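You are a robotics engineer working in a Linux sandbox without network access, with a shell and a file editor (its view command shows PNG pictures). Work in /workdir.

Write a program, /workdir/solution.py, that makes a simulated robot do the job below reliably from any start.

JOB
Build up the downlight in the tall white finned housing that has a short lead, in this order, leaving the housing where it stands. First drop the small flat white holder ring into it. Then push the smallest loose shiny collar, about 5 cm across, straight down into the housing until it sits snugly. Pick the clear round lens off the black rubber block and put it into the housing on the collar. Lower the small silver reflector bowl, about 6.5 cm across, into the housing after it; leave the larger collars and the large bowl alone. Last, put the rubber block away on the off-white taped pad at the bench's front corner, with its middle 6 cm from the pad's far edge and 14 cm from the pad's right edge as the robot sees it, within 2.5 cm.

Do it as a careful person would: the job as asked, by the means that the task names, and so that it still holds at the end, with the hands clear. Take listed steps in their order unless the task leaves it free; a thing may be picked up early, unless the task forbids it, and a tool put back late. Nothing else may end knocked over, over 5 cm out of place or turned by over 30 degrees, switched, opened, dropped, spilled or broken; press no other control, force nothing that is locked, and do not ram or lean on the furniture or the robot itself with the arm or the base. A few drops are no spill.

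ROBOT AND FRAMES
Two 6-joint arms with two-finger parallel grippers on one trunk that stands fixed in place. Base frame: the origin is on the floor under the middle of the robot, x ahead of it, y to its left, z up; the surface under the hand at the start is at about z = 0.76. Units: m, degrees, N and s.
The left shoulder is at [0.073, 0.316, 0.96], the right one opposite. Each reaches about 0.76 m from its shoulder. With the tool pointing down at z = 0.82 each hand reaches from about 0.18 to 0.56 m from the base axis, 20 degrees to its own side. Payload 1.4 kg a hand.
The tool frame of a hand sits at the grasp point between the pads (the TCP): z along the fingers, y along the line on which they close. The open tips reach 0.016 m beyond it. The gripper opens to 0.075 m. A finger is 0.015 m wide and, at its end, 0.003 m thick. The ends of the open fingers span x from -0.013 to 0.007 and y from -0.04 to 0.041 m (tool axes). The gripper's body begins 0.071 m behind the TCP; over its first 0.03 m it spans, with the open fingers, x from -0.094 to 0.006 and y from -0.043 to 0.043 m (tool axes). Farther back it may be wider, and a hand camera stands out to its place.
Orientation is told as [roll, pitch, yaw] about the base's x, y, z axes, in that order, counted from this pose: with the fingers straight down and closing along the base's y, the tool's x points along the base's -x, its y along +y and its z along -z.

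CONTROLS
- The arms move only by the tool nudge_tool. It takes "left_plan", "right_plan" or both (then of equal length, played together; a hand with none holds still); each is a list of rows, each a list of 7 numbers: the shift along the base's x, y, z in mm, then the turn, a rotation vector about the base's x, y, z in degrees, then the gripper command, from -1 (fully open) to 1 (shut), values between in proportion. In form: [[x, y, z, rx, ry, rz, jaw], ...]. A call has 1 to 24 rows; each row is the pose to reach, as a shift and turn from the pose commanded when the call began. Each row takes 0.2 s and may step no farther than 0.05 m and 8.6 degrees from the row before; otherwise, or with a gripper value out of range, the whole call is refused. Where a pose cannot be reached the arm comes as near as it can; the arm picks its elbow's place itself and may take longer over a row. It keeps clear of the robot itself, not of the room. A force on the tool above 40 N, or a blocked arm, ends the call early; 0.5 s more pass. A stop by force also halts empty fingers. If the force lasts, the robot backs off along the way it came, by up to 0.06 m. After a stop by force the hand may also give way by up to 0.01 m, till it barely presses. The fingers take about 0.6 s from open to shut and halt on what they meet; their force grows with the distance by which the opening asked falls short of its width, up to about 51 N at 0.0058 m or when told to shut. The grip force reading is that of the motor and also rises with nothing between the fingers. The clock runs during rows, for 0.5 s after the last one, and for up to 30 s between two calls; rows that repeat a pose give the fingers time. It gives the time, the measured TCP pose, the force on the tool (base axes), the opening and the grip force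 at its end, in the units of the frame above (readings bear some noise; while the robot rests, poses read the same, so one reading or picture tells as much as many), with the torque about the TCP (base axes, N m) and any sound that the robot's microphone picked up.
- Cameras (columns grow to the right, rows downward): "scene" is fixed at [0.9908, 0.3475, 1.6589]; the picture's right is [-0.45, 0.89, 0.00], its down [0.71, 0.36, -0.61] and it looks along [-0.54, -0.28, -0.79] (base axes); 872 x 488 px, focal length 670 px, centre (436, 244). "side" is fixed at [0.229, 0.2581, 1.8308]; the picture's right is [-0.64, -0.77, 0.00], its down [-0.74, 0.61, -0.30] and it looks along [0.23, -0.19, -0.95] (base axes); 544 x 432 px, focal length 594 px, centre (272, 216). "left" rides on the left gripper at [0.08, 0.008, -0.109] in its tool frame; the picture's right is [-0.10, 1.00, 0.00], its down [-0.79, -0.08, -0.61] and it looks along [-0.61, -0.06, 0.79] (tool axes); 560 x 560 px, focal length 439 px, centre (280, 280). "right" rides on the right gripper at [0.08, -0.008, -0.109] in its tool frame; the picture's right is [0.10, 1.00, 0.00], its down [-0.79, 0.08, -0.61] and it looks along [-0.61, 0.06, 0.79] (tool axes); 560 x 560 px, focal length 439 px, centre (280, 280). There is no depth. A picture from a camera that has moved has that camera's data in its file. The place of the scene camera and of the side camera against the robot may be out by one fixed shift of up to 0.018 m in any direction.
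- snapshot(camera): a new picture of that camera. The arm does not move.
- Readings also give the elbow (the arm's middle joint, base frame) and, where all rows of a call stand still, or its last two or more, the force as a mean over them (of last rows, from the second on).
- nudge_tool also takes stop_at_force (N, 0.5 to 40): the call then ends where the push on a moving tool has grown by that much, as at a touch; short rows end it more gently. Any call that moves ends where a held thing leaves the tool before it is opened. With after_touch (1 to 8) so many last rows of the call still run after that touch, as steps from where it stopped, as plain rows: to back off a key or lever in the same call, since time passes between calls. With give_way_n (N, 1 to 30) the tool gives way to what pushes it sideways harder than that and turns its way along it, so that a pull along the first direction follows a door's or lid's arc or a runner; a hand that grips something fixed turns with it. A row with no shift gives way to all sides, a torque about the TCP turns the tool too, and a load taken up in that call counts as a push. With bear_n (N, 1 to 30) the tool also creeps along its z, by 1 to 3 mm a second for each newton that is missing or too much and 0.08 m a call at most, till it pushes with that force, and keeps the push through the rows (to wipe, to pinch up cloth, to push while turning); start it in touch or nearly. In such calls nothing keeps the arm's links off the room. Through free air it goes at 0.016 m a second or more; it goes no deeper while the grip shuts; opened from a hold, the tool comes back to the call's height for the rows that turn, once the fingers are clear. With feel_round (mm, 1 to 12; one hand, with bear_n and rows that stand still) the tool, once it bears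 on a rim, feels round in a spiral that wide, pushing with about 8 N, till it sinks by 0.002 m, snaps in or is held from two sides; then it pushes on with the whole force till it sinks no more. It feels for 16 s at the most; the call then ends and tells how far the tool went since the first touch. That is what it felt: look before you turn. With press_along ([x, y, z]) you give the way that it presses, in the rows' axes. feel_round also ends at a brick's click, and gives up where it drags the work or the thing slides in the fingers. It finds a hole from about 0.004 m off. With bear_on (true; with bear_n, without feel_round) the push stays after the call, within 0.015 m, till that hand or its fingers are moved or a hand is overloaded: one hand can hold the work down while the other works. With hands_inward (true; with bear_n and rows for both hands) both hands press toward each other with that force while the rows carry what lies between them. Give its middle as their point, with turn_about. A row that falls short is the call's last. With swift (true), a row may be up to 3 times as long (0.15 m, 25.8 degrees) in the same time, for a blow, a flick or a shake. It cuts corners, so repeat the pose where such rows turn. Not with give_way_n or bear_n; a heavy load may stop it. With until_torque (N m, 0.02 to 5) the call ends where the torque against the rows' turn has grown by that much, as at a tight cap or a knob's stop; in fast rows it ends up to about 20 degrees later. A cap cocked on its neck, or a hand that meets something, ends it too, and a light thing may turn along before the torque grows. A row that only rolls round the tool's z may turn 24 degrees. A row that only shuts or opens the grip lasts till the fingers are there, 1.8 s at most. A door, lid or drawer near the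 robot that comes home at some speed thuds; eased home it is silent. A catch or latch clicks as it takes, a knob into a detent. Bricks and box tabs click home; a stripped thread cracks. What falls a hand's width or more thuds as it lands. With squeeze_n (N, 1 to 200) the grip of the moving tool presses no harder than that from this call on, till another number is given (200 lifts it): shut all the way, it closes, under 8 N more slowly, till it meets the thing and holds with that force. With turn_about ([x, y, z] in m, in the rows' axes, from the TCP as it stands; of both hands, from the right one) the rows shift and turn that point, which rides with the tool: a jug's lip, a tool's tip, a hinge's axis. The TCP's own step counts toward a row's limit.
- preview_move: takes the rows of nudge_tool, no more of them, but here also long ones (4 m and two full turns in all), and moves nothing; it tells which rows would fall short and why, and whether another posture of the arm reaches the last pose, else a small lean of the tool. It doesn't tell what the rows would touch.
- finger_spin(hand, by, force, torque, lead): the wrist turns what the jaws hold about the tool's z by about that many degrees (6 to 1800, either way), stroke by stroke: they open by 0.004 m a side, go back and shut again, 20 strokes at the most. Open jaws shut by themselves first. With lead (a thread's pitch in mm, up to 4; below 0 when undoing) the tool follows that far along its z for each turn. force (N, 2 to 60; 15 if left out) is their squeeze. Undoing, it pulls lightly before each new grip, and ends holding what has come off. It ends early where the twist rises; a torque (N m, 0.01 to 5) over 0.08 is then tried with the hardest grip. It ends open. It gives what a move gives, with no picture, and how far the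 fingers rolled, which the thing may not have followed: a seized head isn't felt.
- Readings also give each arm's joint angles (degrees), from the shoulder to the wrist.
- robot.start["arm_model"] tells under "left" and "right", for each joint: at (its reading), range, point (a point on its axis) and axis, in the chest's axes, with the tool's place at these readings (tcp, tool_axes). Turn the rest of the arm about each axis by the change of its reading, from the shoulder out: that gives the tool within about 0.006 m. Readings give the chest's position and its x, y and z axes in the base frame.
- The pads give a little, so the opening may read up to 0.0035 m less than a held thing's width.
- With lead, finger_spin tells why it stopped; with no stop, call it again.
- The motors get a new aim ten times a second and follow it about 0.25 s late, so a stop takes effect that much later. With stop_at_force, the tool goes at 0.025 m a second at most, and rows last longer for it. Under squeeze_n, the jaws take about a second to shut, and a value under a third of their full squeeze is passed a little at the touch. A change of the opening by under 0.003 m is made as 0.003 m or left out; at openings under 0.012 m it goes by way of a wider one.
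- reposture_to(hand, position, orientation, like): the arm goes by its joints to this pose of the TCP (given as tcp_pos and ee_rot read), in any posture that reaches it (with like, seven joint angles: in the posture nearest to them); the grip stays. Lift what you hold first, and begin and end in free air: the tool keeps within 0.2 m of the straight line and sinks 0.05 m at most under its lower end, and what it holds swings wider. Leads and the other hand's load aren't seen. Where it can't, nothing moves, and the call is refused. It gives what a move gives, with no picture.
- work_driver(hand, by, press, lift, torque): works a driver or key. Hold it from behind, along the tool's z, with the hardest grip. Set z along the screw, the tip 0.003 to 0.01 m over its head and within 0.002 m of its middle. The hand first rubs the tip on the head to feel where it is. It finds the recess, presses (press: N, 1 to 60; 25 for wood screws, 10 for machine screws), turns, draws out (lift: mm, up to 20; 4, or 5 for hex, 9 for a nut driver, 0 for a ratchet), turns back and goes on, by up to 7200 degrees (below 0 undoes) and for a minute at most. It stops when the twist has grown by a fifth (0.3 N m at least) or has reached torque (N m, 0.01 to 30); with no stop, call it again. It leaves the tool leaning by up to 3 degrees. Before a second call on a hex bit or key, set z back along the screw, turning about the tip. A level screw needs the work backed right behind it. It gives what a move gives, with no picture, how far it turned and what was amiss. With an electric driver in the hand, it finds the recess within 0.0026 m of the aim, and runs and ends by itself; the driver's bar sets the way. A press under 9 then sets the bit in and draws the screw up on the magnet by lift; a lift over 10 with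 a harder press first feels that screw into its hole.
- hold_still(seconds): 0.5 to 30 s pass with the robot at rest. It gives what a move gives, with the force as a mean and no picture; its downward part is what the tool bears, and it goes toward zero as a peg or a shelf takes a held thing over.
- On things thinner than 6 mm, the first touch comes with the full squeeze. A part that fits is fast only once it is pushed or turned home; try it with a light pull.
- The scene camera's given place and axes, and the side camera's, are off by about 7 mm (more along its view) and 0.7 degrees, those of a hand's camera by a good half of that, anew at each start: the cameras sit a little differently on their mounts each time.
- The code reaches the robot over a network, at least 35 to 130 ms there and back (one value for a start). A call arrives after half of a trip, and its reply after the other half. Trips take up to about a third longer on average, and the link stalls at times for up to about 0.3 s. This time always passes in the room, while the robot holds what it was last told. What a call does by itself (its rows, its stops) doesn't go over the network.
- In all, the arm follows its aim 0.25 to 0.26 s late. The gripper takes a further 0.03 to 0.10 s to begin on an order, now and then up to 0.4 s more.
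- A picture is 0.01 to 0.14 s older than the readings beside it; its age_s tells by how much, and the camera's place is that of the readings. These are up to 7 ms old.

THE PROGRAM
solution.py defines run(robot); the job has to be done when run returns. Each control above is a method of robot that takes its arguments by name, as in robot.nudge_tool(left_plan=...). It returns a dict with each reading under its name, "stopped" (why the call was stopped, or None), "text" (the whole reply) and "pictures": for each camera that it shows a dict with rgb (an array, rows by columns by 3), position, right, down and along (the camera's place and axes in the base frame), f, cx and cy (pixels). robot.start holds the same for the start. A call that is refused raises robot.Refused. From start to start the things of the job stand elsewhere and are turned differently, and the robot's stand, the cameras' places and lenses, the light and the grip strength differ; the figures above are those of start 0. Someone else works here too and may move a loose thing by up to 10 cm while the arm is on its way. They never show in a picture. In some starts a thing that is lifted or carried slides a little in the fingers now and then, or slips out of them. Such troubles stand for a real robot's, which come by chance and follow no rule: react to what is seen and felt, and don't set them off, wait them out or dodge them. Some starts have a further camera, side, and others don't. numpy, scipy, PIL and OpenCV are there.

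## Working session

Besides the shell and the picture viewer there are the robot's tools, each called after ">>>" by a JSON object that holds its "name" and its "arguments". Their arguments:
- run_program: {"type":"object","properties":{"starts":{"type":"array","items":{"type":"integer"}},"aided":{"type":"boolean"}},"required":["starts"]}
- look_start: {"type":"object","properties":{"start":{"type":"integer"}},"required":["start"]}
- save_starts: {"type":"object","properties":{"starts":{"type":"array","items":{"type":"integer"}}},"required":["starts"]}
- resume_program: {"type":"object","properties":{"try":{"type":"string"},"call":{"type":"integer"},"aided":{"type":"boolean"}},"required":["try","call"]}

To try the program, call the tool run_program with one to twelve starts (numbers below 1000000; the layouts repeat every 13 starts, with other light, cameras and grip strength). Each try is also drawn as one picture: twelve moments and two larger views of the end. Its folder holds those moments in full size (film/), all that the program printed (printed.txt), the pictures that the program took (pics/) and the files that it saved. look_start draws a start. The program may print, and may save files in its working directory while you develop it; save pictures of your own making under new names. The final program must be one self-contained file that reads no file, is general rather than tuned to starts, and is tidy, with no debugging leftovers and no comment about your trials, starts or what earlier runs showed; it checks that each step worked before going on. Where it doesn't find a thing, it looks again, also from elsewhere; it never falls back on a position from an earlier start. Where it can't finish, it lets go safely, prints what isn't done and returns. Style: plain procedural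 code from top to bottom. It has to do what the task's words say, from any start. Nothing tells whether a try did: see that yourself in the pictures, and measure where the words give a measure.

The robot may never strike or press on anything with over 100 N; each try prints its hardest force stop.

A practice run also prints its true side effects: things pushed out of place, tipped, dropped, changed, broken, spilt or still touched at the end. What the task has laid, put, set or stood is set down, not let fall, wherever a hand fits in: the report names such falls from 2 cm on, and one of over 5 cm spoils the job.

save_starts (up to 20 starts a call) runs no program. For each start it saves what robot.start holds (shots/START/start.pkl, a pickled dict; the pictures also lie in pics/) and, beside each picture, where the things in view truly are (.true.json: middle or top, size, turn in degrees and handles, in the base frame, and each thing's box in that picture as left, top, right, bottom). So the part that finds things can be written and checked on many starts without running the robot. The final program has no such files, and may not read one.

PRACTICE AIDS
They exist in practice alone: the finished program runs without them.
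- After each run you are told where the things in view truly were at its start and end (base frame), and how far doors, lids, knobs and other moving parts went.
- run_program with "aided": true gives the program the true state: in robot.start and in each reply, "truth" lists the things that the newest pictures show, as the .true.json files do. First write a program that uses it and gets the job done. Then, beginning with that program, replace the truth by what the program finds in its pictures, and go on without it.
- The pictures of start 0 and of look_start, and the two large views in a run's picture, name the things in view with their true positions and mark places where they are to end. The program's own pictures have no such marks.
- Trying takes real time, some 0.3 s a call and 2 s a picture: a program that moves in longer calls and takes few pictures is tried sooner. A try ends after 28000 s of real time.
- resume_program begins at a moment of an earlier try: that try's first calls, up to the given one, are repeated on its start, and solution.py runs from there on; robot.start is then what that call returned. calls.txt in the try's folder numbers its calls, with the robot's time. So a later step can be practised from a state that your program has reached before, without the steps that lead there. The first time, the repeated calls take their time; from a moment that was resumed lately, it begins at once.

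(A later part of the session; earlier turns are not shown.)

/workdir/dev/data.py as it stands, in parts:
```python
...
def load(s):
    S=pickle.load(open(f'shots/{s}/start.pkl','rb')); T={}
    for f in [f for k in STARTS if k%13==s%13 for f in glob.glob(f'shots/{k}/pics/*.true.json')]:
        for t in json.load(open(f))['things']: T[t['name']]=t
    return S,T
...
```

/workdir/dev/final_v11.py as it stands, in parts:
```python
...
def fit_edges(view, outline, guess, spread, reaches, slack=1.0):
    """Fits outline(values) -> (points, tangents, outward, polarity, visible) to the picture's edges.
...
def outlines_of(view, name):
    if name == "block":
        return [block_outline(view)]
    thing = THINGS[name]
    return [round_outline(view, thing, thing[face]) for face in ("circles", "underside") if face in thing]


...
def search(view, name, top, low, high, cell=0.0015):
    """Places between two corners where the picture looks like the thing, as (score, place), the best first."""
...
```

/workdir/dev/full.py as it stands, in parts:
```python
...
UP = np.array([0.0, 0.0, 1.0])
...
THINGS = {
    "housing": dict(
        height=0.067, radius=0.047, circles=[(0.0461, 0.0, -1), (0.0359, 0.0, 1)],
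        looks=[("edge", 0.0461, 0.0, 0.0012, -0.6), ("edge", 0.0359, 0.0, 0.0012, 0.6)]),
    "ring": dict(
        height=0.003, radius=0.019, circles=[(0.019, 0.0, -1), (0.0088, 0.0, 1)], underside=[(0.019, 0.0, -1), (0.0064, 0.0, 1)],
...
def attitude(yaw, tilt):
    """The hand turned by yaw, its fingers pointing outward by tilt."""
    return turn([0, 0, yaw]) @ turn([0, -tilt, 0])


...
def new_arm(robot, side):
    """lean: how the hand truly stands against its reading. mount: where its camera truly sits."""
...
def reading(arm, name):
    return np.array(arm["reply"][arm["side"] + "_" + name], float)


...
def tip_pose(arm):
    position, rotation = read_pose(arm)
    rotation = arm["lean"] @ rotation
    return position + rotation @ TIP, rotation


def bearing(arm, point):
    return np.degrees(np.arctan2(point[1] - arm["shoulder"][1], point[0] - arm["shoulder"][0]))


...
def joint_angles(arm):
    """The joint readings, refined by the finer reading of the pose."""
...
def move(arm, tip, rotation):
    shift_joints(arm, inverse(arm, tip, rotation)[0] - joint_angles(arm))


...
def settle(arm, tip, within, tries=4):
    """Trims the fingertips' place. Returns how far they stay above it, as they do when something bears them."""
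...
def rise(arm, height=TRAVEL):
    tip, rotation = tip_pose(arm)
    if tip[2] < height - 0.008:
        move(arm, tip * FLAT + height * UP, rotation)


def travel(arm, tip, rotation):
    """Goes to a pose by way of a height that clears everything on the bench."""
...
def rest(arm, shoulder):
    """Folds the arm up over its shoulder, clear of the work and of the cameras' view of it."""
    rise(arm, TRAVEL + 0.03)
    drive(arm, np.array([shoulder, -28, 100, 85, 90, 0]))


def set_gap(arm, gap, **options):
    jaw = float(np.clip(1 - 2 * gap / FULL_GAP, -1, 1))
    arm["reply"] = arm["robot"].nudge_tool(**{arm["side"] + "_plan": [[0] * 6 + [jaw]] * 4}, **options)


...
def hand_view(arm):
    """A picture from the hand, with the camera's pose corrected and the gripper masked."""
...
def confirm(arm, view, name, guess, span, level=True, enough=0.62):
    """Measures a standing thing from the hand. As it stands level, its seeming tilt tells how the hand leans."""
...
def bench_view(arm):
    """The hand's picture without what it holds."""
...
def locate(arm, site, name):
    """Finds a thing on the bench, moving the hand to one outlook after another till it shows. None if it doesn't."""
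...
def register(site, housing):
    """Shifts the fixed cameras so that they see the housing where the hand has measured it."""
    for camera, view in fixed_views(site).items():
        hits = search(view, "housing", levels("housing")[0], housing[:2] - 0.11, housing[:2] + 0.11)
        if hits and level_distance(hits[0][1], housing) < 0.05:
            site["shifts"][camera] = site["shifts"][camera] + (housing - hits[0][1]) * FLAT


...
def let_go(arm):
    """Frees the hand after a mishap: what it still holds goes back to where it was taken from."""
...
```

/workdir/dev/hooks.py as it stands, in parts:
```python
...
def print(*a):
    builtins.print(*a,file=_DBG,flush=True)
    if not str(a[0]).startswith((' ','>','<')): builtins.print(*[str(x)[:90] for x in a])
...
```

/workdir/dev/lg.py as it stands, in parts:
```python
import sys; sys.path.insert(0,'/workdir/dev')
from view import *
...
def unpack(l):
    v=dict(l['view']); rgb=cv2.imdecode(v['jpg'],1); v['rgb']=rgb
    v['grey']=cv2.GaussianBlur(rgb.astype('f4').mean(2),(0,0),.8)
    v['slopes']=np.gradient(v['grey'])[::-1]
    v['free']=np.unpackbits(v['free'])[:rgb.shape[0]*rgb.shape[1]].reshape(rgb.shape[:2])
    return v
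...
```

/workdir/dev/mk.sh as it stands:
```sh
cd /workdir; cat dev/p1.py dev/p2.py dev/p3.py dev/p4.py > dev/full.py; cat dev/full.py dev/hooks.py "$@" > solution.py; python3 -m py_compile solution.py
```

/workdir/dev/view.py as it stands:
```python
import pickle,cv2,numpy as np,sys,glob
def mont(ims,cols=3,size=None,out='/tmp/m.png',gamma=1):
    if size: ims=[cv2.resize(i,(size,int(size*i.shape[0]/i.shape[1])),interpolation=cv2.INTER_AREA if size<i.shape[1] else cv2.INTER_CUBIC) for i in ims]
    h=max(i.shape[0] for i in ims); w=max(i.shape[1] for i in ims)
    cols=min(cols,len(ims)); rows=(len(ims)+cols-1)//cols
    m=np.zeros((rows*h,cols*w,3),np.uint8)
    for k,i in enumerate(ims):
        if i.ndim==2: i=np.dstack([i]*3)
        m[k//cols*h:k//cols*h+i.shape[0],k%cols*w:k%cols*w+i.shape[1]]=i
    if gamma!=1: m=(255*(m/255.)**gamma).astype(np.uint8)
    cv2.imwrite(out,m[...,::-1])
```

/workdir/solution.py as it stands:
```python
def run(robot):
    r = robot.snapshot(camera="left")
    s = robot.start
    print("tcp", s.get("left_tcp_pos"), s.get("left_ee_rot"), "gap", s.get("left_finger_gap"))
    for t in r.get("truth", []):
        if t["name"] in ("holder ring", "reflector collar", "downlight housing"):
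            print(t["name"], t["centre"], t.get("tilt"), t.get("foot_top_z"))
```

```bash
cd /workdir; cp dev/final_v11.py solution.py; cat > dev/t37.py <<'E'
import glob,re,numpy as np
R=[]
num=lambda s:np.array([float(x) for x in re.findall(r'-?\d+\.?\d*',s)])
for d in sorted(glob.glob('/workdir/runs/0[4-9]*_start*/dbg.txt')):
    L=open(d).read().split('\n')
    def true(p):
        o=[]
        for l in L:
            m=re.search(r"TRUE \[\('%s', \[([^]]*)\], (\d+).*\('housing', \[([^]]*)\]"%p,l)
            if m: o.append(((num(m[1])-num(m[3]))[:2]*1e3,int(m[2]),num(m[3])[:2],num(m[1])[2]*1e3))
        return o
    r,c=true('ring'),true('collar')
    k=[i for i,l in enumerate(L) if 'release collar' in l]
    if len(r)<2 or len(c)!=2 or len(k)!=1 or any('centre_ring' in l for l in L): continue
    k=k[0]; top,off=np.split(num(L[k]),2)
    rim=num([l for l in L[:k] if 'confirm housing' in l][-1].split('housing')[1])[:3]
    t0=num([l for l in L[:k] if ' tip [' in l][-1].split('tip')[1])[:3]; t1=num([l for l in L[k:] if ' tip [' in l][0].split('tip')[1])[:3]
    u=c[0][2]-[.073,.316]; dist=np.linalg.norm(u); u/=dist; M=np.array([u,[-u[1],u[0]]])
    err=c[0][0]-(top-rim)[:2]
    R.append((int(d.split('/')[-2][:3]),dist*1e3,(M@off[:2])[0],*(M@err),*(M@(c[1][0]-c[0][0])),*(M@(t1-t0)[:2]),(M@(c[0][0]-r[-1][0]))[0],c[0][1],c[0][3],off[2]))
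R=np.array(R); np.set_printoptions(precision=2,suppress=True,linewidth=160)
N='run dist off err errL drift driftL hand handL rel tilt z depth'.split()
print(len(R)); print(N); print(R.mean(0)); print(R.std(0))
C=np.corrcoef(np.c_[R,R[:,2]+R[:,3]].T)
for i in (3,5,6): print(N[i],C[i])
for lo,hi in ((400,500),(500,560),(560,700)):
    S=R[(R[:,1]>lo)&(R[:,1]<=hi)]; print(lo,len(S),'mean',S[:,2:10].mean(0),'sd',S[:,2:10].std(0))
E
python3 dev/t37.py
```

```text
68
['run', 'dist', 'off', 'err', 'errL', 'drift', 'driftL', 'hand', 'handL', 'rel', 'tilt', 'z', 'depth']
[ 56.93 550.03  -0.4   -0.19  -0.24   0.29   0.29   0.28   0.    -0.23   1.4  824.1   19.91]
[ 8.23 45.25  2.21  1.04  0.57  1.13  0.76  0.78  0.5   1.32  0.97  2.51  1.19]
err [-0.23  0.03  0.02  1.   -0.13 -0.31  0.01 -0.1  -0.38  0.83  0.24  0.08  0.15  0.44]
drift [ 0.25 -0.01  0.05 -0.31 -0.1   1.    0.14  0.2  -0.01 -0.32  0.02  0.17  0.14 -0.08]
driftL [ 0.06  0.12 -0.    0.01 -0.3   0.14  1.    0.01  0.06 -0.06 -0.07 -0.07  0.12  0.  ]
400 8 mean [ 1.53 -0.46 -0.43  0.11  0.06  0.03 -0.03 -0.37] sd [0.61 0.86 0.35 0.71 0.6  0.57 0.3  0.96]
500 28 mean [ 0.68 -0.19 -0.28  0.43  0.34  0.4  -0.04 -0.12] sd [1.23 0.7  0.44 1.15 0.77 0.86 0.52 1.09]
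560 32 mean [-1.83 -0.12 -0.15  0.22  0.31  0.23  0.05 -0.29] sd [2.22 1.29 0.69 1.18 0.77 0.74 0.51 1.56]
```

```bash
cd /workdir; cat > dev/x24.py <<'E'

def _run(robot):
    left, right = new_arm(robot, "left"), new_arm(robot, "right"); arm=left; P=builtins.print
    left["inward"], right["inward"] = -1, 1
    site = dict(robot=robot, left=left, right=right, places={}, aside=np.zeros(3),loose=["housing", "ring", "reflector", "lens", "collar"],
                hands={name: ["left"] for name in THINGS},shifts={camera: np.zeros(3) for camera in ("scene", "side") if camera in robot.start["pictures"]})
    if tip_pose(right)[0][1] > -0.25: rest(right, joint_angles(right)[0])
    register(site,locate(left, site, "housing")['top'])
    top=locate(arm,site,'collar')['top']; _R['part']='collar'
    C=lambda:np.array(_R['T']['reflector collar']['centre'])*1e3
    for depth,ahead,sq in CASES:
        try:
            rot=attitude(bearing(arm,top),25); out=np.cross(rot[:,1],UP)
            set_gap(arm,.06); travel(arm,top+.03*UP,rot)
            for h in (.011,None):
                f=confirm(arm,bench_view(arm),'collar',top,.025)
                if not f: f=locate(arm,site,'collar')
                top=f['top']
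                if h: move(arm,top+h*UP,rot)
            set_gap(arm,.042)
            tip=top+ahead*out-depth*UP; move(arm,tip,rot); settle(arm,tip,.001)
            t0=tip_pose(arm)[0]; c0=C()
            set_gap(arm,0,squeeze_n=sq); g=reading(arm,'finger_gap'); t1=tip_pose(arm)[0]; c1=C()
            move(arm,t1+.01*UP,rot); hand_view(arm); c2=C(); g2=reading(arm,'finger_gap')
            P('d%.1f a%.1f sq%d'%((top-t0)[2]*1e3,(t0-top)@out*1e3,sq),'gap %.1f %.1f'%(g*1e3,g2*1e3),'up %.1f'%((t1-t0)[2]*1e3),'shift',(c1-c0).round(),'lift',(c2-c1).round())
            move(arm,t1+.001*UP,rot); set_gap(arm,.06); rise(arm,top[2]+.03)
        except RuntimeError as t: P(t); let_go(arm)
CASES=[(.005,.002,3),(.008,.002,3),(.011,.002,3),(.008,.004,3),(.008,0,3),(.008,.002,8),(.011,.002,8),(.003,.002,3),(.008,.002,1.5)]
E
sh dev/mk.sh dev/x24.py
```

```text
(no output)
```

>>> {"name": "run_program", "arguments": {"starts": [164], "aided": true}}

```text
start 164: the program ran to its end; ended at 172 s after 152 calls; force stops 0; side effects: none; picture: runs/080_start164/film.png
truly, at the start (base frame, m): holder ring middle [0.593, 0.202, 0.762], turned 20.0 degrees; downlight housing middle [0.572, 0.058, 0.794], turned 121.0 degrees; reflector collar middle [0.41, -0.01, 0.774], turned -90.0 degrees; first housing mouth top [0.572, 0.058, 0.775], turned 129.0 degrees; lens middle [0.39, 0.09, 0.785], turned -90.0 degrees; reflector middle [0.43, 0.19, 0.776], turned -90.0 degrees; rubber block middle [0.39, 0.09, 0.772], turned -90.0 degrees; taped work pad top [0.384, -0.232, 0.762], turned -90.0 degrees; right torque collar middle [0.375, -0.355, 0.971], turned to 60.0 degrees (shut 0.0, open 200.0); electric screwdriver middle [0.376, -0.355, 1.085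], turned -60.0 degrees; right driver bit middle [0.374, -0.355, 0.917], turned to -0.0 degrees (shut 0.0, open 360.0); tissue paper middle [0.314, -0.265, 0.762], its own corners [[0.274, -0.246, 0.762], [0.295, -0.305, 0.762], [0.353, -0.283, 0.762], [0.332, -0.225, 0.762]], 100% lying open; tissue paper middle [0.36, 0.306, 0.762], its own corners [[0.351, 0.303, 0.764], [0.356, 0.297, 0.76], [0.369, 0.308, 0.76], [0.363, 0.315, 0.76]], 100% lying open; right start lever middle [0.388, -0.376, 1.057], turned to -0.0 degrees (shut 0.0, open 4.0); large reflector collar middle [0.418, 0.652, 0.78], turned -22.0 degrees; small downlight housing middle [0.541, -0.219, 0.783], turned -90.0 degrees
truly, at the end (base frame, m): holder ring middle [0.593, 0.202, 0.762], turned 20.0 degrees; downlight housing middle [0.572, 0.058, 0.794], turned 121.0 degrees; reflector collar middle [0.426, -0.019, 0.774], turned -88.0 degrees; first housing mouth top [0.572, 0.058, 0.775], turned 129.0 degrees; lens middle [0.39, 0.09, 0.785], turned -90.0 degrees; reflector middle [0.43, 0.19, 0.776], turned -90.0 degrees; rubber block middle [0.39, 0.09, 0.772], turned -90.0 degrees; taped work pad top [0.384, -0.232, 0.762], turned -90.0 degrees; screw middle [0.578, -0.119, 0.762], turned 98.0 degrees; screw middle [0.575, -0.122, 0.763], turned -80.0 degrees; screw middle [0.59, -0.115, 0.762], turned 104.0 degrees; screw middle [0.587, -0.119, 0.764], turned -65.0 degrees; screw middle [0.578, -0.137, 0.762], turned -64.0 degrees; screw middle [0.586, -0.135, 0.763], turned 111.0 degrees; screw middle [0.598, -0.116, 0.766], turned -80.0 degrees; screw middle [0.598, -0.117, 0.762], turned 100.0 degrees
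truly, parts that move: right torque collar turns from 0 (shut) to 200 (open) degrees: 60 at the start, 60 to 60 on the way, 60 at the end; right driver bit turns from 0 (shut) to 360 (open) degrees: -0 at the start, -0 to -0 on the way, -0 at the end; right start lever turns from 0 (shut) to 4 (open) degrees: -0 at the start, -0 to -0 on the way, -0 at the end
stopped (left hand): the held thing left the tool; the commanded pose is now the measured one
stopped (left hand): the held thing left the tool; the commanded pose is now the measured one
stopped (left hand): the held thing left the tool; the commanded pose is now the measured one
stopped (left hand): the held thing left the tool; the commanded pose is now the measured one
stopped (left hand): the held thing left the tool; the commanded pose is now the measured one
stopped (left hand): the held thing left the tool; the commanded pose is now the measured one
stopped (left hand): the held thing left the tool; the commanded pose is now the measured one
stopped (left hand): the held thing left the tool; the commanded pose is now the measured one
stopped (left hand): the held thing left the tool; the commanded pose is now the measured one
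calls 152 pics 27 real 167 s cpu 7
```

```bash
cd /workdir; grep -A2 "gap>0.0" runs/080_start164/dbg.txt | grep -v "^--" | sed 's/^ *//; s/  */ /g; s/\[ /[/g; s/ H \[[0-9 -]*\] t0//; s/ F \[[^]]*\]//' | cut -c1-125 | head -30
```

```text
. 27 gap>0.0 tip [405.2 -12.3 790.9] gap 16.3/3 col-H [-160 -67] bot 760 t0
STOPPED reposture_to stopped (left hand): the held thing left the tool; the commanded pose is now the measured one 
. 28 move<_run tip [404.5 -11.4 798.5] gap 0.0/0 col-H [-160 -67] bot 760 t0
. 40 gap>0.0 tip [409.3 -13.3 786.3] gap 25.5/3 col-H [-159 -67] bot 760 t0
STOPPED reposture_to stopped (left hand): the held thing left the tool; the commanded pose is now the measured one 
. 41 move<_run tip [406.9 -12.9 792.1] gap 15.8/0 col-H [-159 -67] bot 760 t0
. 54 gap>0.0 tip [410. -16.3 782.6] gap 31.5/2 col-H [-157 -67] bot 760 t0
STOPPED reposture_to stopped (left hand): the held thing left the tool; the commanded pose is now the measured one 
. 55 move<_run tip [406.7 -12.4 787.1] gap 22.0/5 col-H [-157 -67] bot 760 t0
. 72 gap>0.0 tip [411.3 -14.2 788.1] gap 21.3/4 col-H [-156 -68] bot 760 t0
STOPPED reposture_to stopped (left hand): the held thing left the tool; the commanded pose is now the measured one 
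. 73 move<_run tip [408.2 -12.2 793.7] gap 11.7/0 col-H [-156 -68] bot 760 t0
. 86 gap>0.0 tip [409.9 -14.6 785.4] gap 25.3/3 col-H [-155 -68] bot 760 t0
STOPPED reposture_to stopped (left hand): the held thing left the tool; the commanded pose is now the measured one 
. 87 move<_run tip [408.7 -10.9 790.2] gap 15.8/0 col-H [-153 -70] bot 760 t0
. 101 gap>0.0 tip [414.9 -19.3 786.7] gap 24.2/7 col-H [-153 -72] bot 760 t0
STOPPED reposture_to stopped (left hand): the held thing left the tool; the commanded pose is now the measured one 
. 102 move<_run tip [410.8 -16.9 792. ] gap 13.2/3 col-H [-152 -73] bot 760 t0
. 115 gap>0.0 tip [417. -22.2 784.4] gap 29.0/8 col-H [-151 -73] bot 760 t0
STOPPED reposture_to stopped (left hand): the held thing left the tool; the commanded pose is now the measured one 
. 116 move<_run tip [412.8 -18.4 788.4] gap 19.1/3 col-H [-150 -74] bot 760 t0
. 132 gap>0.0 tip [421.2 -23.3 792.4] gap 17.6/2 col-H [-147 -77] bot 760 t0
STOPPED reposture_to stopped (left hand): the held thing left the tool; the commanded pose is now the measured one 
. 133 move<_run tip [417.6 -21.9 795.6] gap 4.4/0 col-H [-147 -77] bot 760 t0
. 147 gap>0.0 tip [422.8 -24.6 785.8] gap 27.3/4 col-H [-146 -76] bot 760 t0
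STOPPED reposture_to stopped (left hand): the held thing left the tool; the commanded pose is now the measured one 
. 148 move<_run tip [419.6 -20.9 788.7] gap 20.2/4 col-H [-146 -77] bot 760 t0
```

```bash
cd /workdir; cp dev/final_v11.py solution.py; cat > dev/t38.py <<'E'
import sys; sys.path.insert(0,'/workdir/dev')
from lg import *
import re
num=lambda s:np.array([float(x) for x in re.findall(r'-?\d+\.?\d*',s)])
R=[];K=[]
for d in sorted(glob.glob('/workdir/runs/0[5-9]*_start*/dbg.txt')):
    L=open(d).read().split('\n')
    def true(p):
        o=[]
        for l in L:
            m=re.search(r"TRUE \[\('%s', \[([^]]*)\], (\d+).*\('housing', \[([^]]*)\]"%p,l)
            if m: o.append(((num(m[1])-num(m[3]))*1e3,int(m[2]),num(m[3])[:2]))
        return o
    r,c=true('ring'),true('collar'); k=[i for i,l in enumerate(L) if 'release collar' in l]
    if len(r)<2 or len(c)!=2 or len(k)!=1 or any('centre_ring' in l for l in L): continue
    k=k[0]; top,off=np.split(num(L[k]),2); idx=lambda s:[int(re.search(r'\[(\d+)\]',l)[1]) for l in L[:k] if s in l]
    G=pickle.load(open(d.replace('dbg.txt','log.pkl'),'rb'))
    rim=G[idx('confirm housing')[-1]]['found']['top']*1e3
    u=c[0][2]-[.073,.316]; dist=np.linalg.norm(u); u=np.r_[u/dist,0]; err=c[0][0]-(top-rim)
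    t=max(i for i,l in enumerate(L[:k]) if "> take ['collar'" in l); first=int(re.search(r'\[(\d+)\]',[l for l in L[t:] if 'confirm' in l][0])[1])
    S=[G[i] for i in idx('see_load collar') if i>first]; C=[G[i] for i in idx('confirm collar') if i>=first]
    free=[]
    for l in S:
        v=unpack(l); f=l['found']; closing=v['tool'][:,1]; o=np.cross(closing,UP); o/=np.linalg.norm(o)
        val,q=fit_edges(v,outlines_of(v,'collar')[0],np.r_[f['top'],f['tilt'][:2],0],np.diag([.004,.004,.004,2,2,1]),(3,2,2,2))
        free.append((val[:3]-f['top'])@o*1e3)
    ring=[l for l in L[:k] if l.startswith('<  tip') and l.count('[')==3]; a=num(ring[-1].split('[')[-1])
    dz=(S[0]['found']['top']-S[0]['args'][0])[2]*1e3; dz2=sum((l['found']['top']-l['args'][0])[2] for l in S[1:])*1e3
    R.append((int(d.split('/')[-2][:3]),dist*1e3,err@u,err[2]+14+33.5-33.5,free[0],np.mean(free[1:]),dz,dz2,(C[1]['found']['top']-C[0]['found']['top'])@u*1e3,C[1]['found']['tilt']@np.cross(UP,u),(a-r[-1][0])@u,((top-rim)-a)@u,(c[0][0]-r[-1][0])@u)); K.append(d.split('/')[-2])
R=np.array(R); pickle.dump((K,R),open('/tmp/t38.pkl','wb'))
N='run dist err errz free0 free1 dz dz2 dconf ctilt ringerr trimerr rel'.split()
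print(len(R)); C=np.corrcoef(R.T)
for i,n in enumerate(N): print('%8s mean %6.2f sd %5.2f corr err %5.2f  rel %5.2f'%(n,R[:,i].mean(),R[:,i].std(),C[2,i],C[-1,i]))
E
python3 dev/t38.py
```

```text
58
     run mean  59.02 sd  7.03 corr err -0.17  rel -0.30
    dist mean 548.77 sd 45.76 corr err -0.12  rel -0.18
     err mean  -0.28 sd  0.81 corr err  1.00  rel  0.76
    errz mean  33.26 sd  0.71 corr err -0.33  rel -0.37
   free0 mean  -0.62 sd  0.69 corr err  0.43  rel  0.39
   free1 mean  -0.95 sd  0.74 corr err  0.34  rel  0.22
      dz mean   0.23 sd  0.72 corr err  0.33  rel  0.14
     dz2 mean  -0.39 sd  0.67 corr err  0.02  rel  0.13
   dconf mean   0.52 sd  0.72 corr err  0.26  rel  0.17
   ctilt mean   0.29 sd  0.51 corr err  0.10  rel  0.15
 ringerr mean  -0.15 sd  0.33 corr err -0.03  rel  0.27
 trimerr mean   0.07 sd  0.69 corr err  0.12  rel  0.68
     rel mean  -0.36 sd  1.17 corr err  0.76  rel  1.00
```

```bash
cd /workdir; ls dev | head -100; cmp solution.py dev/final_v11.py && echo same; wc solution.py; cat dev/mk.sh
```

```text
an4.py
an4b.py
an4c.py
an5.py
an6.py
ba.py
base.py
cal.py
core.py
core_old.py
cs.sh
data.py
dbg.py
e1.py
e10.py
e11.py
e12.py
e13.py
e2.py
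e3.py
e4.py
e5.py
e6.py
e7.py
e8.py
e9.py
ed.py
final_v11.py
fing.py
full.py
hooks.py
ins.py
kin.py
lg.py
meas.py
mk.sh
p1.py
p1_v10.py
p1_v11.py
p1_v3.py
p1_v4.py
p1_v5.py
p1_v6.py
p1_v7.py
p1_v8.py
p1_v9.py
p2.py
p2_v10.py
p2_v11.py
p2_v2.py
p2_v3.py
p2_v4.py
p2_v5.py
p2_v6.py
p2_v7.py
p2_v8.py
p2_v9.py
p3.py
p3_v1.py
p3_v10.py
p3_v11.py
p3_v2.py
p3_v3.py
p3_v4.py
p3_v5.py
p3_v6.py
p3_v7.py
p3_v8.py
p3_v9.py
p4.py
p4_v1.py
p4_v10.py
p4_v11.py
p4_v2.py
p4_v3.py
p4_v4.py
p4_v5.py
p4_v6.py
p4_v7.py
p4_v8.py
p4_v9.py
pairs.py
rect.py
rz.py
show.py
sm.sh
t1.py
t10.py
t11.py
t12.py
t13.py
t14.py
t15.py
t16.py
t17.py
t18.py
t19.py
t2.py
t20.py
t21.py
same
 1230  7629 61103 solution.py
cd /workdir; cat dev/p1.py dev/p2.py dev/p3.py dev/p4.py > dev/full.py; cat dev/full.py dev/hooks.py "$@" > solution.py; python3 -m py_compile solution.py
```

```bash
cd /workdir; cat dev/p1.py dev/p2.py
```

```text
"""Builds up the downlight (ring, collar, lens, reflector) and puts the rubber block away on the pad.

The fixed cameras propose where things are; the hand's camera confirms and measures them by fitting their outlines.
A thing's place is the middle of its top. The hand's place is the point between the ends of its fingers.
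"""
from contextlib import suppress

import cv2
import numpy as np
from scipy.ndimage import map_coordinates, maximum_filter
from scipy.spatial.transform import Rotation

BENCH = 0.76
TRAVEL = BENCH + 0.115
UP = np.array([0.0, 0.0, 1.0])
FLAT = np.array([1.0, 1.0, 0.0])

# The arm. A rotation is counted from "fingers down, closing along y", like the robot's own readings.
TOOL_DOWN = np.diag([-1.0, 1.0, -1.0])
JOINTS = [0, 1, 3, 4, 5, 6]
TIP = np.array([-0.005, 0.0, -0.016])
FULL_GAP = 0.075
# For each joint: degrees by which it trails its aim, degrees lost when a short move reverses, and N m per degree.
LAG = np.array([0.24, 0.9, 0.33, 0.38, 0.42, 0.28])
PLAY = np.array([0.0, 0.0, 0.0, 0.2, 0.65, 0.0])
STIFFNESS = np.array([1.4, 1.4, 1.4, 0.175, 0.175, 0.175])
LEAST_BEND, MOST_BEND = 24.0, 150.0
REACH = 0.665
# The tilt at which the wedge of the fingers stands symmetric.
UPRIGHT = 23
# Sections through a finger, in tool axes: z, x of its sloping edge, thickness.
FINGER = np.array([(0.016, 0.001, 0.0025), (-0.006, -0.021, 0.007), (-0.024, -0.039, 0.015), (-0.052, -0.075, 0.029)])

# The things. circles: radius, height from the top, and whether the picture gets lighter outward (1), darker (-1) or either (0).
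# underside: the circles that show when it lies the other way up.
# solid: heights and radii of a body that hides parts of the circles.
# looks: weighted cues for the coarse search, each on a band of some radius, height and width.
# grip: depth of the fingertips under the top, opening to go in with, opening to ask for, opening when it holds.
# ahead: how far outward of its middle it is gripped, which lets the leaning fingers go deeper into the housing.
# squeeze: the limit on the grip's force. loosen: the opening that lets it go inside the housing.
# seat: how far under the housing's rim the top of the part comes to lie. astray: how far off the middle it may lie there.
THINGS = {
    "housing": dict(
        height=0.067, radius=0.047, circles=[(0.0461, 0.0, -1), (0.0359, 0.0, 1)],
        looks=[("edge", 0.0461, 0.0, 0.0012, -0.6), ("edge", 0.0359, 0.0, 0.0012, 0.6)]),
    "ring": dict(
        height=0.003, radius=0.019, circles=[(0.019, 0.0, -1), (0.0088, 0.0, 1)], underside=[(0.019, 0.0, -1), (0.0064, 0.0, 1)],
        looks=[("edge", 0.019, 0.0, 0.0009, -0.65), ("edge", 0.0088, 0.0, 0.0009, 0.4), ("busy", 0.03, 0.0, 0.003, -0.4)],
        grip=(0.0045, 0.052, 0.0, 0.0365), squeeze=15, loosen=0.041, seat=0.049, astray=0.007),
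    "collar": dict(
        height=0.028, radius=0.0265, circles=[(0.025, -0.0134, 1), (0.0077, 0.0, 0)],
        solid=[(-0.0134, 0.019), (0.0, 0.0105)],
        looks=[("edge", 0.0245, -0.0134, 0.0009, 0.3), ("edge", 0.0077, 0.0, 0.0009, 0.3),
               ("edge", 0.0275, -0.0134, 0.0009, -0.18), ("busy", 0.016, -0.0134, 0.005, 0.68),
               ("busy", 0.038, -0.0134, 0.003, -0.36)],
        grip=(0.019, 0.066, 0.0, 0.051), squeeze=15, loosen=0.0552, seat=0.024, astray=0.0055),
    "lens": dict(
        height=0.003, radius=0.0225, circles=[(0.0211, 0.0, 1), (0.0223, -0.0004, -1), (0.0223, -0.0019, -1)],
        solid=[(-0.0004, 0.0221)],
        looks=[("edge", 0.0228, 0.0, 0.0009, -1.15), ("busy", 0.008, 0.0, 0.005, -0.25), ("busy", 0.034, 0.0, 0.003, -0.14)],
        grip=(0.004, 0.058, 0.0, 0.0435), ahead=0.0035, squeeze=15, loosen=0.047, seat=0.021),
    "reflector": dict(
        height=0.025, radius=0.035, circles=[(0.0322, -0.0219, 1), (0.0343, -0.0223, -1), (0.0213, 0.0, 0), (0.0235, 0.0, 0)],
        solid=[(-0.02, 0.0305), (-0.01, 0.0285), (0.0, 0.0225)],
        looks=[("edge", 0.0345, -0.0221, 0.0009, -0.26), ("edge", 0.0213, 0.0, 0.0009, 0.6),
               ("edge", 0.031, -0.0221, 0.0009, 0.48), ("busy", 0.046, -0.0221, 0.003, -0.14)],
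        grip=(0.0115, 0.02, 0.041, 0.0298), squeeze=200, loosen=0.02, seat=0.007),
    "block": dict(
        height=0.024, radius=0.034,
        looks=[("dark", 0.008, -0.012, 0.007, 1.3), ("dark", 0.056, -0.012, 0.005, -1.3),
               ("busy", 0.06, -0.012, 0.005, -0.7)],
        grip=(0.013, 0.06, 0.0, 0.0286), squeeze=15),
}
PARTS = ["ring", "collar", "lens", "reflector"]
BLOCK = np.array([0.06, 0.03, 0.024])
MOUTH = 0.0358
PAD = np.array([0.26, 0.31])
PAD_TOP = BENCH + 0.002
FROM_PAD_EDGES = np.array([-0.06, 0.14, 0.0])

TRIES = 10
# The reflector enters the mouth with its near edge lowered by DIP degrees. Each try lowers a slightly different point of it.
DIP = 12
SWERVES = (0, 18, -18, 9, -9, 18)
PUSHES = (5, 11, 17)
WORK_AREA = np.array([0.2, -0.42]), np.array([0.8, 0.7])
# Where the hand looks next when a thing isn't found: bearing from its shoulder toward the other arm, and distance.
OUTLOOKS = [None, (-15, 0.5), (15, 0.55), (35, 0.55), (30, 0.38), (-5, 0.38), (-40, 0.45), (0, 0.66), (25, 0.66)]


# ---------------------------------------------------------------- geometry

def turn(vector):
    return cv2.Rodrigues(np.radians(np.array(vector, float)))[0]


def turn_between(a, b):
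    return Rotation.from_matrix(b @ a.T).as_rotvec(degrees=True)


def turn_onto(a, b):
    """The shortest turn from one direction to another."""
    axis = np.cross(a, b)
    return axis / (np.linalg.norm(axis) + 1e-12) * np.degrees(np.arctan2(np.linalg.norm(axis), a @ b))


def attitude(yaw, tilt):
    """The hand turned by yaw, its fingers pointing outward by tilt."""
    return turn([0, 0, yaw]) @ turn([0, -tilt, 0])


def level_distance(a, b):
    return float(np.hypot(a[0] - b[0], a[1] - b[1]))


def clipped(vector, length):
    return vector * min(1.0, length / (np.linalg.norm(vector) + 1e-9))


def ring_of(count):
    angles = np.arange(count) * 2 * np.pi / count
    return np.stack([np.cos(angles), np.sin(angles), 0 * angles], 1)


def box(*sides):
    return np.stack(np.meshgrid(*sides), -1).reshape(-1, 3)


def finger_corners(sections, gap, side):
    return np.array([(x, side * (gap / 2 + y), z) for z, sloping, thick in sections
                     for x in (sloping, 0.007) for y in (0, thick)])


def hand_points(gap, rotation):
    """Points on the fingers, the gripper's body and the camera, measured from the fingertips."""
    depths = np.arange(0.016, -0.052, -0.001)
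    sections = np.stack([np.interp(-depths, -FINGER[:, 0], column) for column in FINGER.T], 1)
    body = box(np.linspace(-0.094, 0.01, 6), np.linspace(-0.075, 0.075, 9), [-0.068])
    camera = box(np.linspace(0.055, 0.11, 4), np.linspace(-0.035, 0.035, 5), [-0.093, -0.125])
    points = np.vstack([finger_corners(sections, gap, -1), finger_corners(sections, gap, 1), body, camera])
    return (points @ TOOL_DOWN - TIP) @ rotation.T


# ---------------------------------------------------------------- the arms

def new_arm(robot, side):
    """lean: how the hand truly stands against its reading. mount: where its camera truly sits."""
    arm = dict(robot=robot, side=side, model=robot.start["arm_model"][side], reply=robot.start,
               chest=np.array(robot.start["chest position"]), lean=np.eye(3), mount=np.zeros(3), calibrated=False,
               lag=np.array([LAG, LAG]), way=np.zeros(6), most_bend=MOST_BEND, load=None)
    view, (position, rotation) = as_view(robot.start["pictures"][side]), read_pose(arm)
    arm.update(shoulder=arm["chest"] + arm["model"]["point"][0], aim=joint_angles(arm),
               camera=(view["axes"] @ (position - view["position"]), view["axes"] @ rotation))
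    return arm


def reading(arm, name):
    return np.array(arm["reply"][arm["side"] + "_" + name], float)


def read_pose(arm):
    return reading(arm, "tcp_pos"), Rotation.from_euler("xyz", reading(arm, "ee_rot"), degrees=True).as_matrix()


def tip_pose(arm):
    position, rotation = read_pose(arm)
    rotation = arm["lean"] @ rotation
    return position + rotation @ TIP, rotation


def bearing(arm, point):
    return np.degrees(np.arctan2(point[1] - arm["shoulder"][1], point[0] - arm["shoulder"][0]))


def forward(arm, angles):
    """The TCP's position and rotation at these joint angles, and the Jacobian."""
    model = arm["model"]
    rotation, shift, axes, points = np.eye(3), arm["chest"], [], []
    for angle, j in zip(angles, JOINTS):
        axis, point = np.array(model["axis"][j]) / np.linalg.norm(model["axis"][j]), np.array(model["point"][j])
        axes.append(rotation @ axis)
        points.append(rotation @ point + shift)
        rotation = rotation @ turn(axis * (angle - model["at"][j]))
        shift = points[-1] - rotation @ point
    position = rotation @ model["tcp"] + shift
    jacobian = np.vstack([np.cross(axes, position - np.array(points)).T, np.array(axes).T])
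    return position, rotation @ np.array(model["tool_axes"]).T @ TOOL_DOWN, jacobian


def least_bend(arm, tip):
    """The elbow is kept from straightening. A hand that leans inward reaches farther than it reads, and needs more bend."""
    inward = arm["lean"] @ UP @ turn([0, 0, bearing(arm, tip)])[:, 0]
    return 2 * np.degrees(np.arccos(np.cos(np.radians(LEAST_BEND / 2)) - 0.5 * max(inward, 0)))


def inverse(arm, tip, rotation):
    """The joint angles that come nearest to a pose of the fingertips, and whether they reach it."""
    position, rotation = tip - rotation @ TIP, arm["lean"].T @ rotation
    limits = np.array(arm["model"]["range"])[JOINTS] + [2.0, -2.0]
    limits[2] = least_bend(arm, tip), arm["most_bend"]
    angles = np.array([bearing(arm, tip) * (1 if arm["side"] == "right" else -1), 40, 70, 50, 90, 0])
    for _ in range(30):
        at, facing, jacobian = forward(arm, angles)
        error = np.r_[position - at, 0.05 * np.radians(turn_between(facing, rotation))]
        jacobian[3:] *= 0.05
        free = np.ones(6, bool)
        for _ in range(2):
            step = np.zeros(6)
            step[free] = np.degrees(np.linalg.lstsq(jacobian[:, free], error, rcond=1e-4)[0])
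            free &= ~((angles <= limits[:, 0]) & (step < 0) | (angles >= limits[:, 1]) & (step > 0))
        if np.abs(step).max() < 0.002:
            break
        angles = np.clip(angles + step * min(1.0, 25 / np.abs(step).max()), *limits.T)
    return angles, np.linalg.norm(error) < 5e-5


def joint_angles(arm):
    """The joint readings, refined by the finer reading of the pose."""
    rounded = reading(arm, "joint angles")[JOINTS]
    at, facing, jacobian = forward(arm, rounded)
    position, rotation = read_pose(arm)
    error = np.r_[(position - at) / 1e-4, np.radians(turn_between(facing, rotation)) / 6e-4]
    jacobian = np.radians(jacobian) / np.repeat([1e-4, 6e-4], 3)[:, None]
    return rounded + np.linalg.solve(jacobian.T @ jacobian + np.eye(6) / 0.04 ** 2, jacobian.T @ error)


def drive(arm, aim):
    """Sets the joints' aims. A move that is stopped, by a knock or by a thing slipping out, raises RuntimeError."""
    position, rotation, _ = forward(arm, aim)
    try:
        arm["reply"] = arm["robot"].reposture_to(
            hand=arm["side"], position=position.tolist(), like=np.insert(aim, 2, 0.0).tolist(),
            orientation=Rotation.from_matrix(rotation).as_euler("xyz", degrees=True).tolist())
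    except arm["robot"].Refused:
        if aim[2] > 135:
            # The folded arm comes too near to the robot itself.
            arm["most_bend"] = aim[2] - 4
        raise
    arm["aim"] = joint_angles(arm) if arm["reply"]["stopped"] else aim
    if arm["reply"]["stopped"]:
        raise RuntimeError(arm["reply"]["stopped"])


def shift_joints(arm, change, fine=False):
    """Turns the joints, aiming each beyond its goal by the lag that its friction has shown so far.

    In a fine move the wrist's joints, which follow closely, just have their aims shifted.
    """
    angles = joint_angles(arm)
    way = np.sign(change) * (np.abs(change) > 0.03)
    entry = (way > 0).astype(int), np.arange(6)
    scale = np.array([1, level_distance(forward(arm, angles + change)[0], arm["shoulder"]) / 0.5, 1, 1, 1, 1])
    aim = np.where(fine & (PLAY > 0), arm["aim"] + change + PLAY * (way - arm["way"]) / 2,
                   angles + change + way * arm["lag"][entry] * scale)
    drive(arm, np.where(way == 0, arm["aim"], aim))
    shown = (arm["aim"] - joint_angles(arm)) * way / scale
    moved = ((joint_angles(arm) - angles) * way > 0.3) & (shown < LAG + 0.55)
    arm["lag"][entry] += 0.25 * moved * (np.maximum(shown, 0) - arm["lag"][entry])
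    arm["way"] = np.where(way == 0, arm["way"], way)


def move(arm, tip, rotation):
    shift_joints(arm, inverse(arm, tip, rotation)[0] - joint_angles(arm))


def relax(arm):
    """Takes off any push by aiming the joints at where they are."""
    drive(arm, joint_angles(arm))
    arm["way"] = np.zeros(6)


def levers(arm):
    """How far the fingertips go for a radian of each joint."""
    position, _, jacobian = forward(arm, joint_angles(arm))
    return jacobian[:3] + np.cross(jacobian[3:].T, tip_pose(arm)[0] - position).T


def trim(arm, miss):
    """A short move by the wrist alone. The shoulder joins in only where the height is to change."""
    lever, joints, change = levers(arm), [3, 4, 1] if miss[2] else [3, 4], np.zeros(6)
    change[joints] = np.linalg.solve(lever[:len(joints), joints], miss[:len(joints)])
    change *= np.abs(change) * np.linalg.norm(lever, axis=0) > 0.0004
    height = tip_pose(arm)[0][2]
    shift_joints(arm, np.degrees(change), fine=True)
    if miss[2] > 0.002 and tip_pose(arm)[0][2] - height < 0.3 * miss[2]:
        arm["lag"][0, 1] += 0.2


def settle(arm, tip, within, tries=4):
    """Trims the fingertips' place. Returns how far they stay above it, as they do when something bears them."""
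    for _ in range(tries):
        miss = tip - tip_pose(arm)[0]
        miss[2] *= abs(miss[2]) > 0.002
        if np.linalg.norm(miss) < within:
            break
        trim(arm, miss)
    return tip_pose(arm)[0][2] - tip[2]


def touch_down(arm, lowest):
    """Goes down in short steps till the hand is borne or has reached the lowest height, and takes the push off."""
    stalls = 0
    while stalls < 2 and tip_pose(arm)[0][2] > lowest:
        height = tip_pose(arm)[0][2]
        trim(arm, -(0.003 + 0.0015 * stalls) * UP)
        stalls = stalls + 1 if height - tip_pose(arm)[0][2] < 0.001 else 0
    if stalls:
        relax(arm)


def push_down(arm, force):
    """Aims the soft joints so that their torques add up to a push straight down at the fingertips."""
    torques = -force * levers(arm)[2]
    drive(arm, joint_angles(arm) + torques / STIFFNESS + np.sign(torques) * np.minimum(LAG, np.abs(torques)))


def rise(arm, height=TRAVEL):
    tip, rotation = tip_pose(arm)
    if tip[2] < height - 0.008:
        move(arm, tip * FLAT + height * UP, rotation)


def travel(arm, tip, rotation):
    """Goes to a pose by way of a height that clears everything on the bench."""
    rise(arm)
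    start, facing = tip_pose(arm)
    end, swing = tip * FLAT + max(tip[2], TRAVEL) * UP, turn_between(facing, rotation)
    legs = int(max(np.linalg.norm(end - start) / (0.08 if arm["load"] else 0.16), np.linalg.norm(swing) / 60)) + 1
    for share in np.arange(1, legs) / legs:
        angles, reached = inverse(arm, start + share * (end - start), turn(share * swing) @ facing)
        if reached or arm["load"]:
            with suppress(arm["robot"].Refused):
                shift_joints(arm, angles - joint_angles(arm))
    move(arm, end, rotation)
    if tip[2] < TRAVEL:
        move(arm, tip, rotation)


def rest(arm, shoulder):
    """Folds the arm up over its shoulder, clear of the work and of the cameras' view of it."""
    rise(arm, TRAVEL + 0.03)
    drive(arm, np.array([shoulder, -28, 100, 85, 90, 0]))


def set_gap(arm, gap, **options):
    jaw = float(np.clip(1 - 2 * gap / FULL_GAP, -1, 1))
    arm["reply"] = arm["robot"].nudge_tool(**{arm["side"] + "_plan": [[0] * 6 + [jaw]] * 4}, **options)


def least_tilt(arm, point, least=UPRIGHT):
    """How far the fingers must point outward to work at a point."""
    yaw = bearing(arm, point)
    beyond = point + turn([0, 0, yaw]) @ [0.004, 0, 0.04]
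    for tilt in range(least, 48, 2):
        angles, reached = inverse(arm, beyond, attitude(yaw, tilt))
        if reached or angles[2] > 120:
            return tilt
    return 48


def look_at(arm, point, into=False):
    """Brings a point into the hand camera's view, beside any load; into rolls the camera round to look down a bore."""
    roll, sight = (108, [0.001, 0.067, -0.073]) if into else (0, [0.03, -0.085, -0.11] if arm["load"] else [0.03, 0.0, -0.15])
    for tilt in range(12 if into else 0, 50, 3):
        rotation = attitude(bearing(arm, point), tilt) @ turn([0, 0, roll])
        angles, reached = inverse(arm, point - rotation @ sight, rotation)
        if reached and (into or angles[2] > 55):
            break
    travel(arm, point - rotation @ sight, rotation)
```

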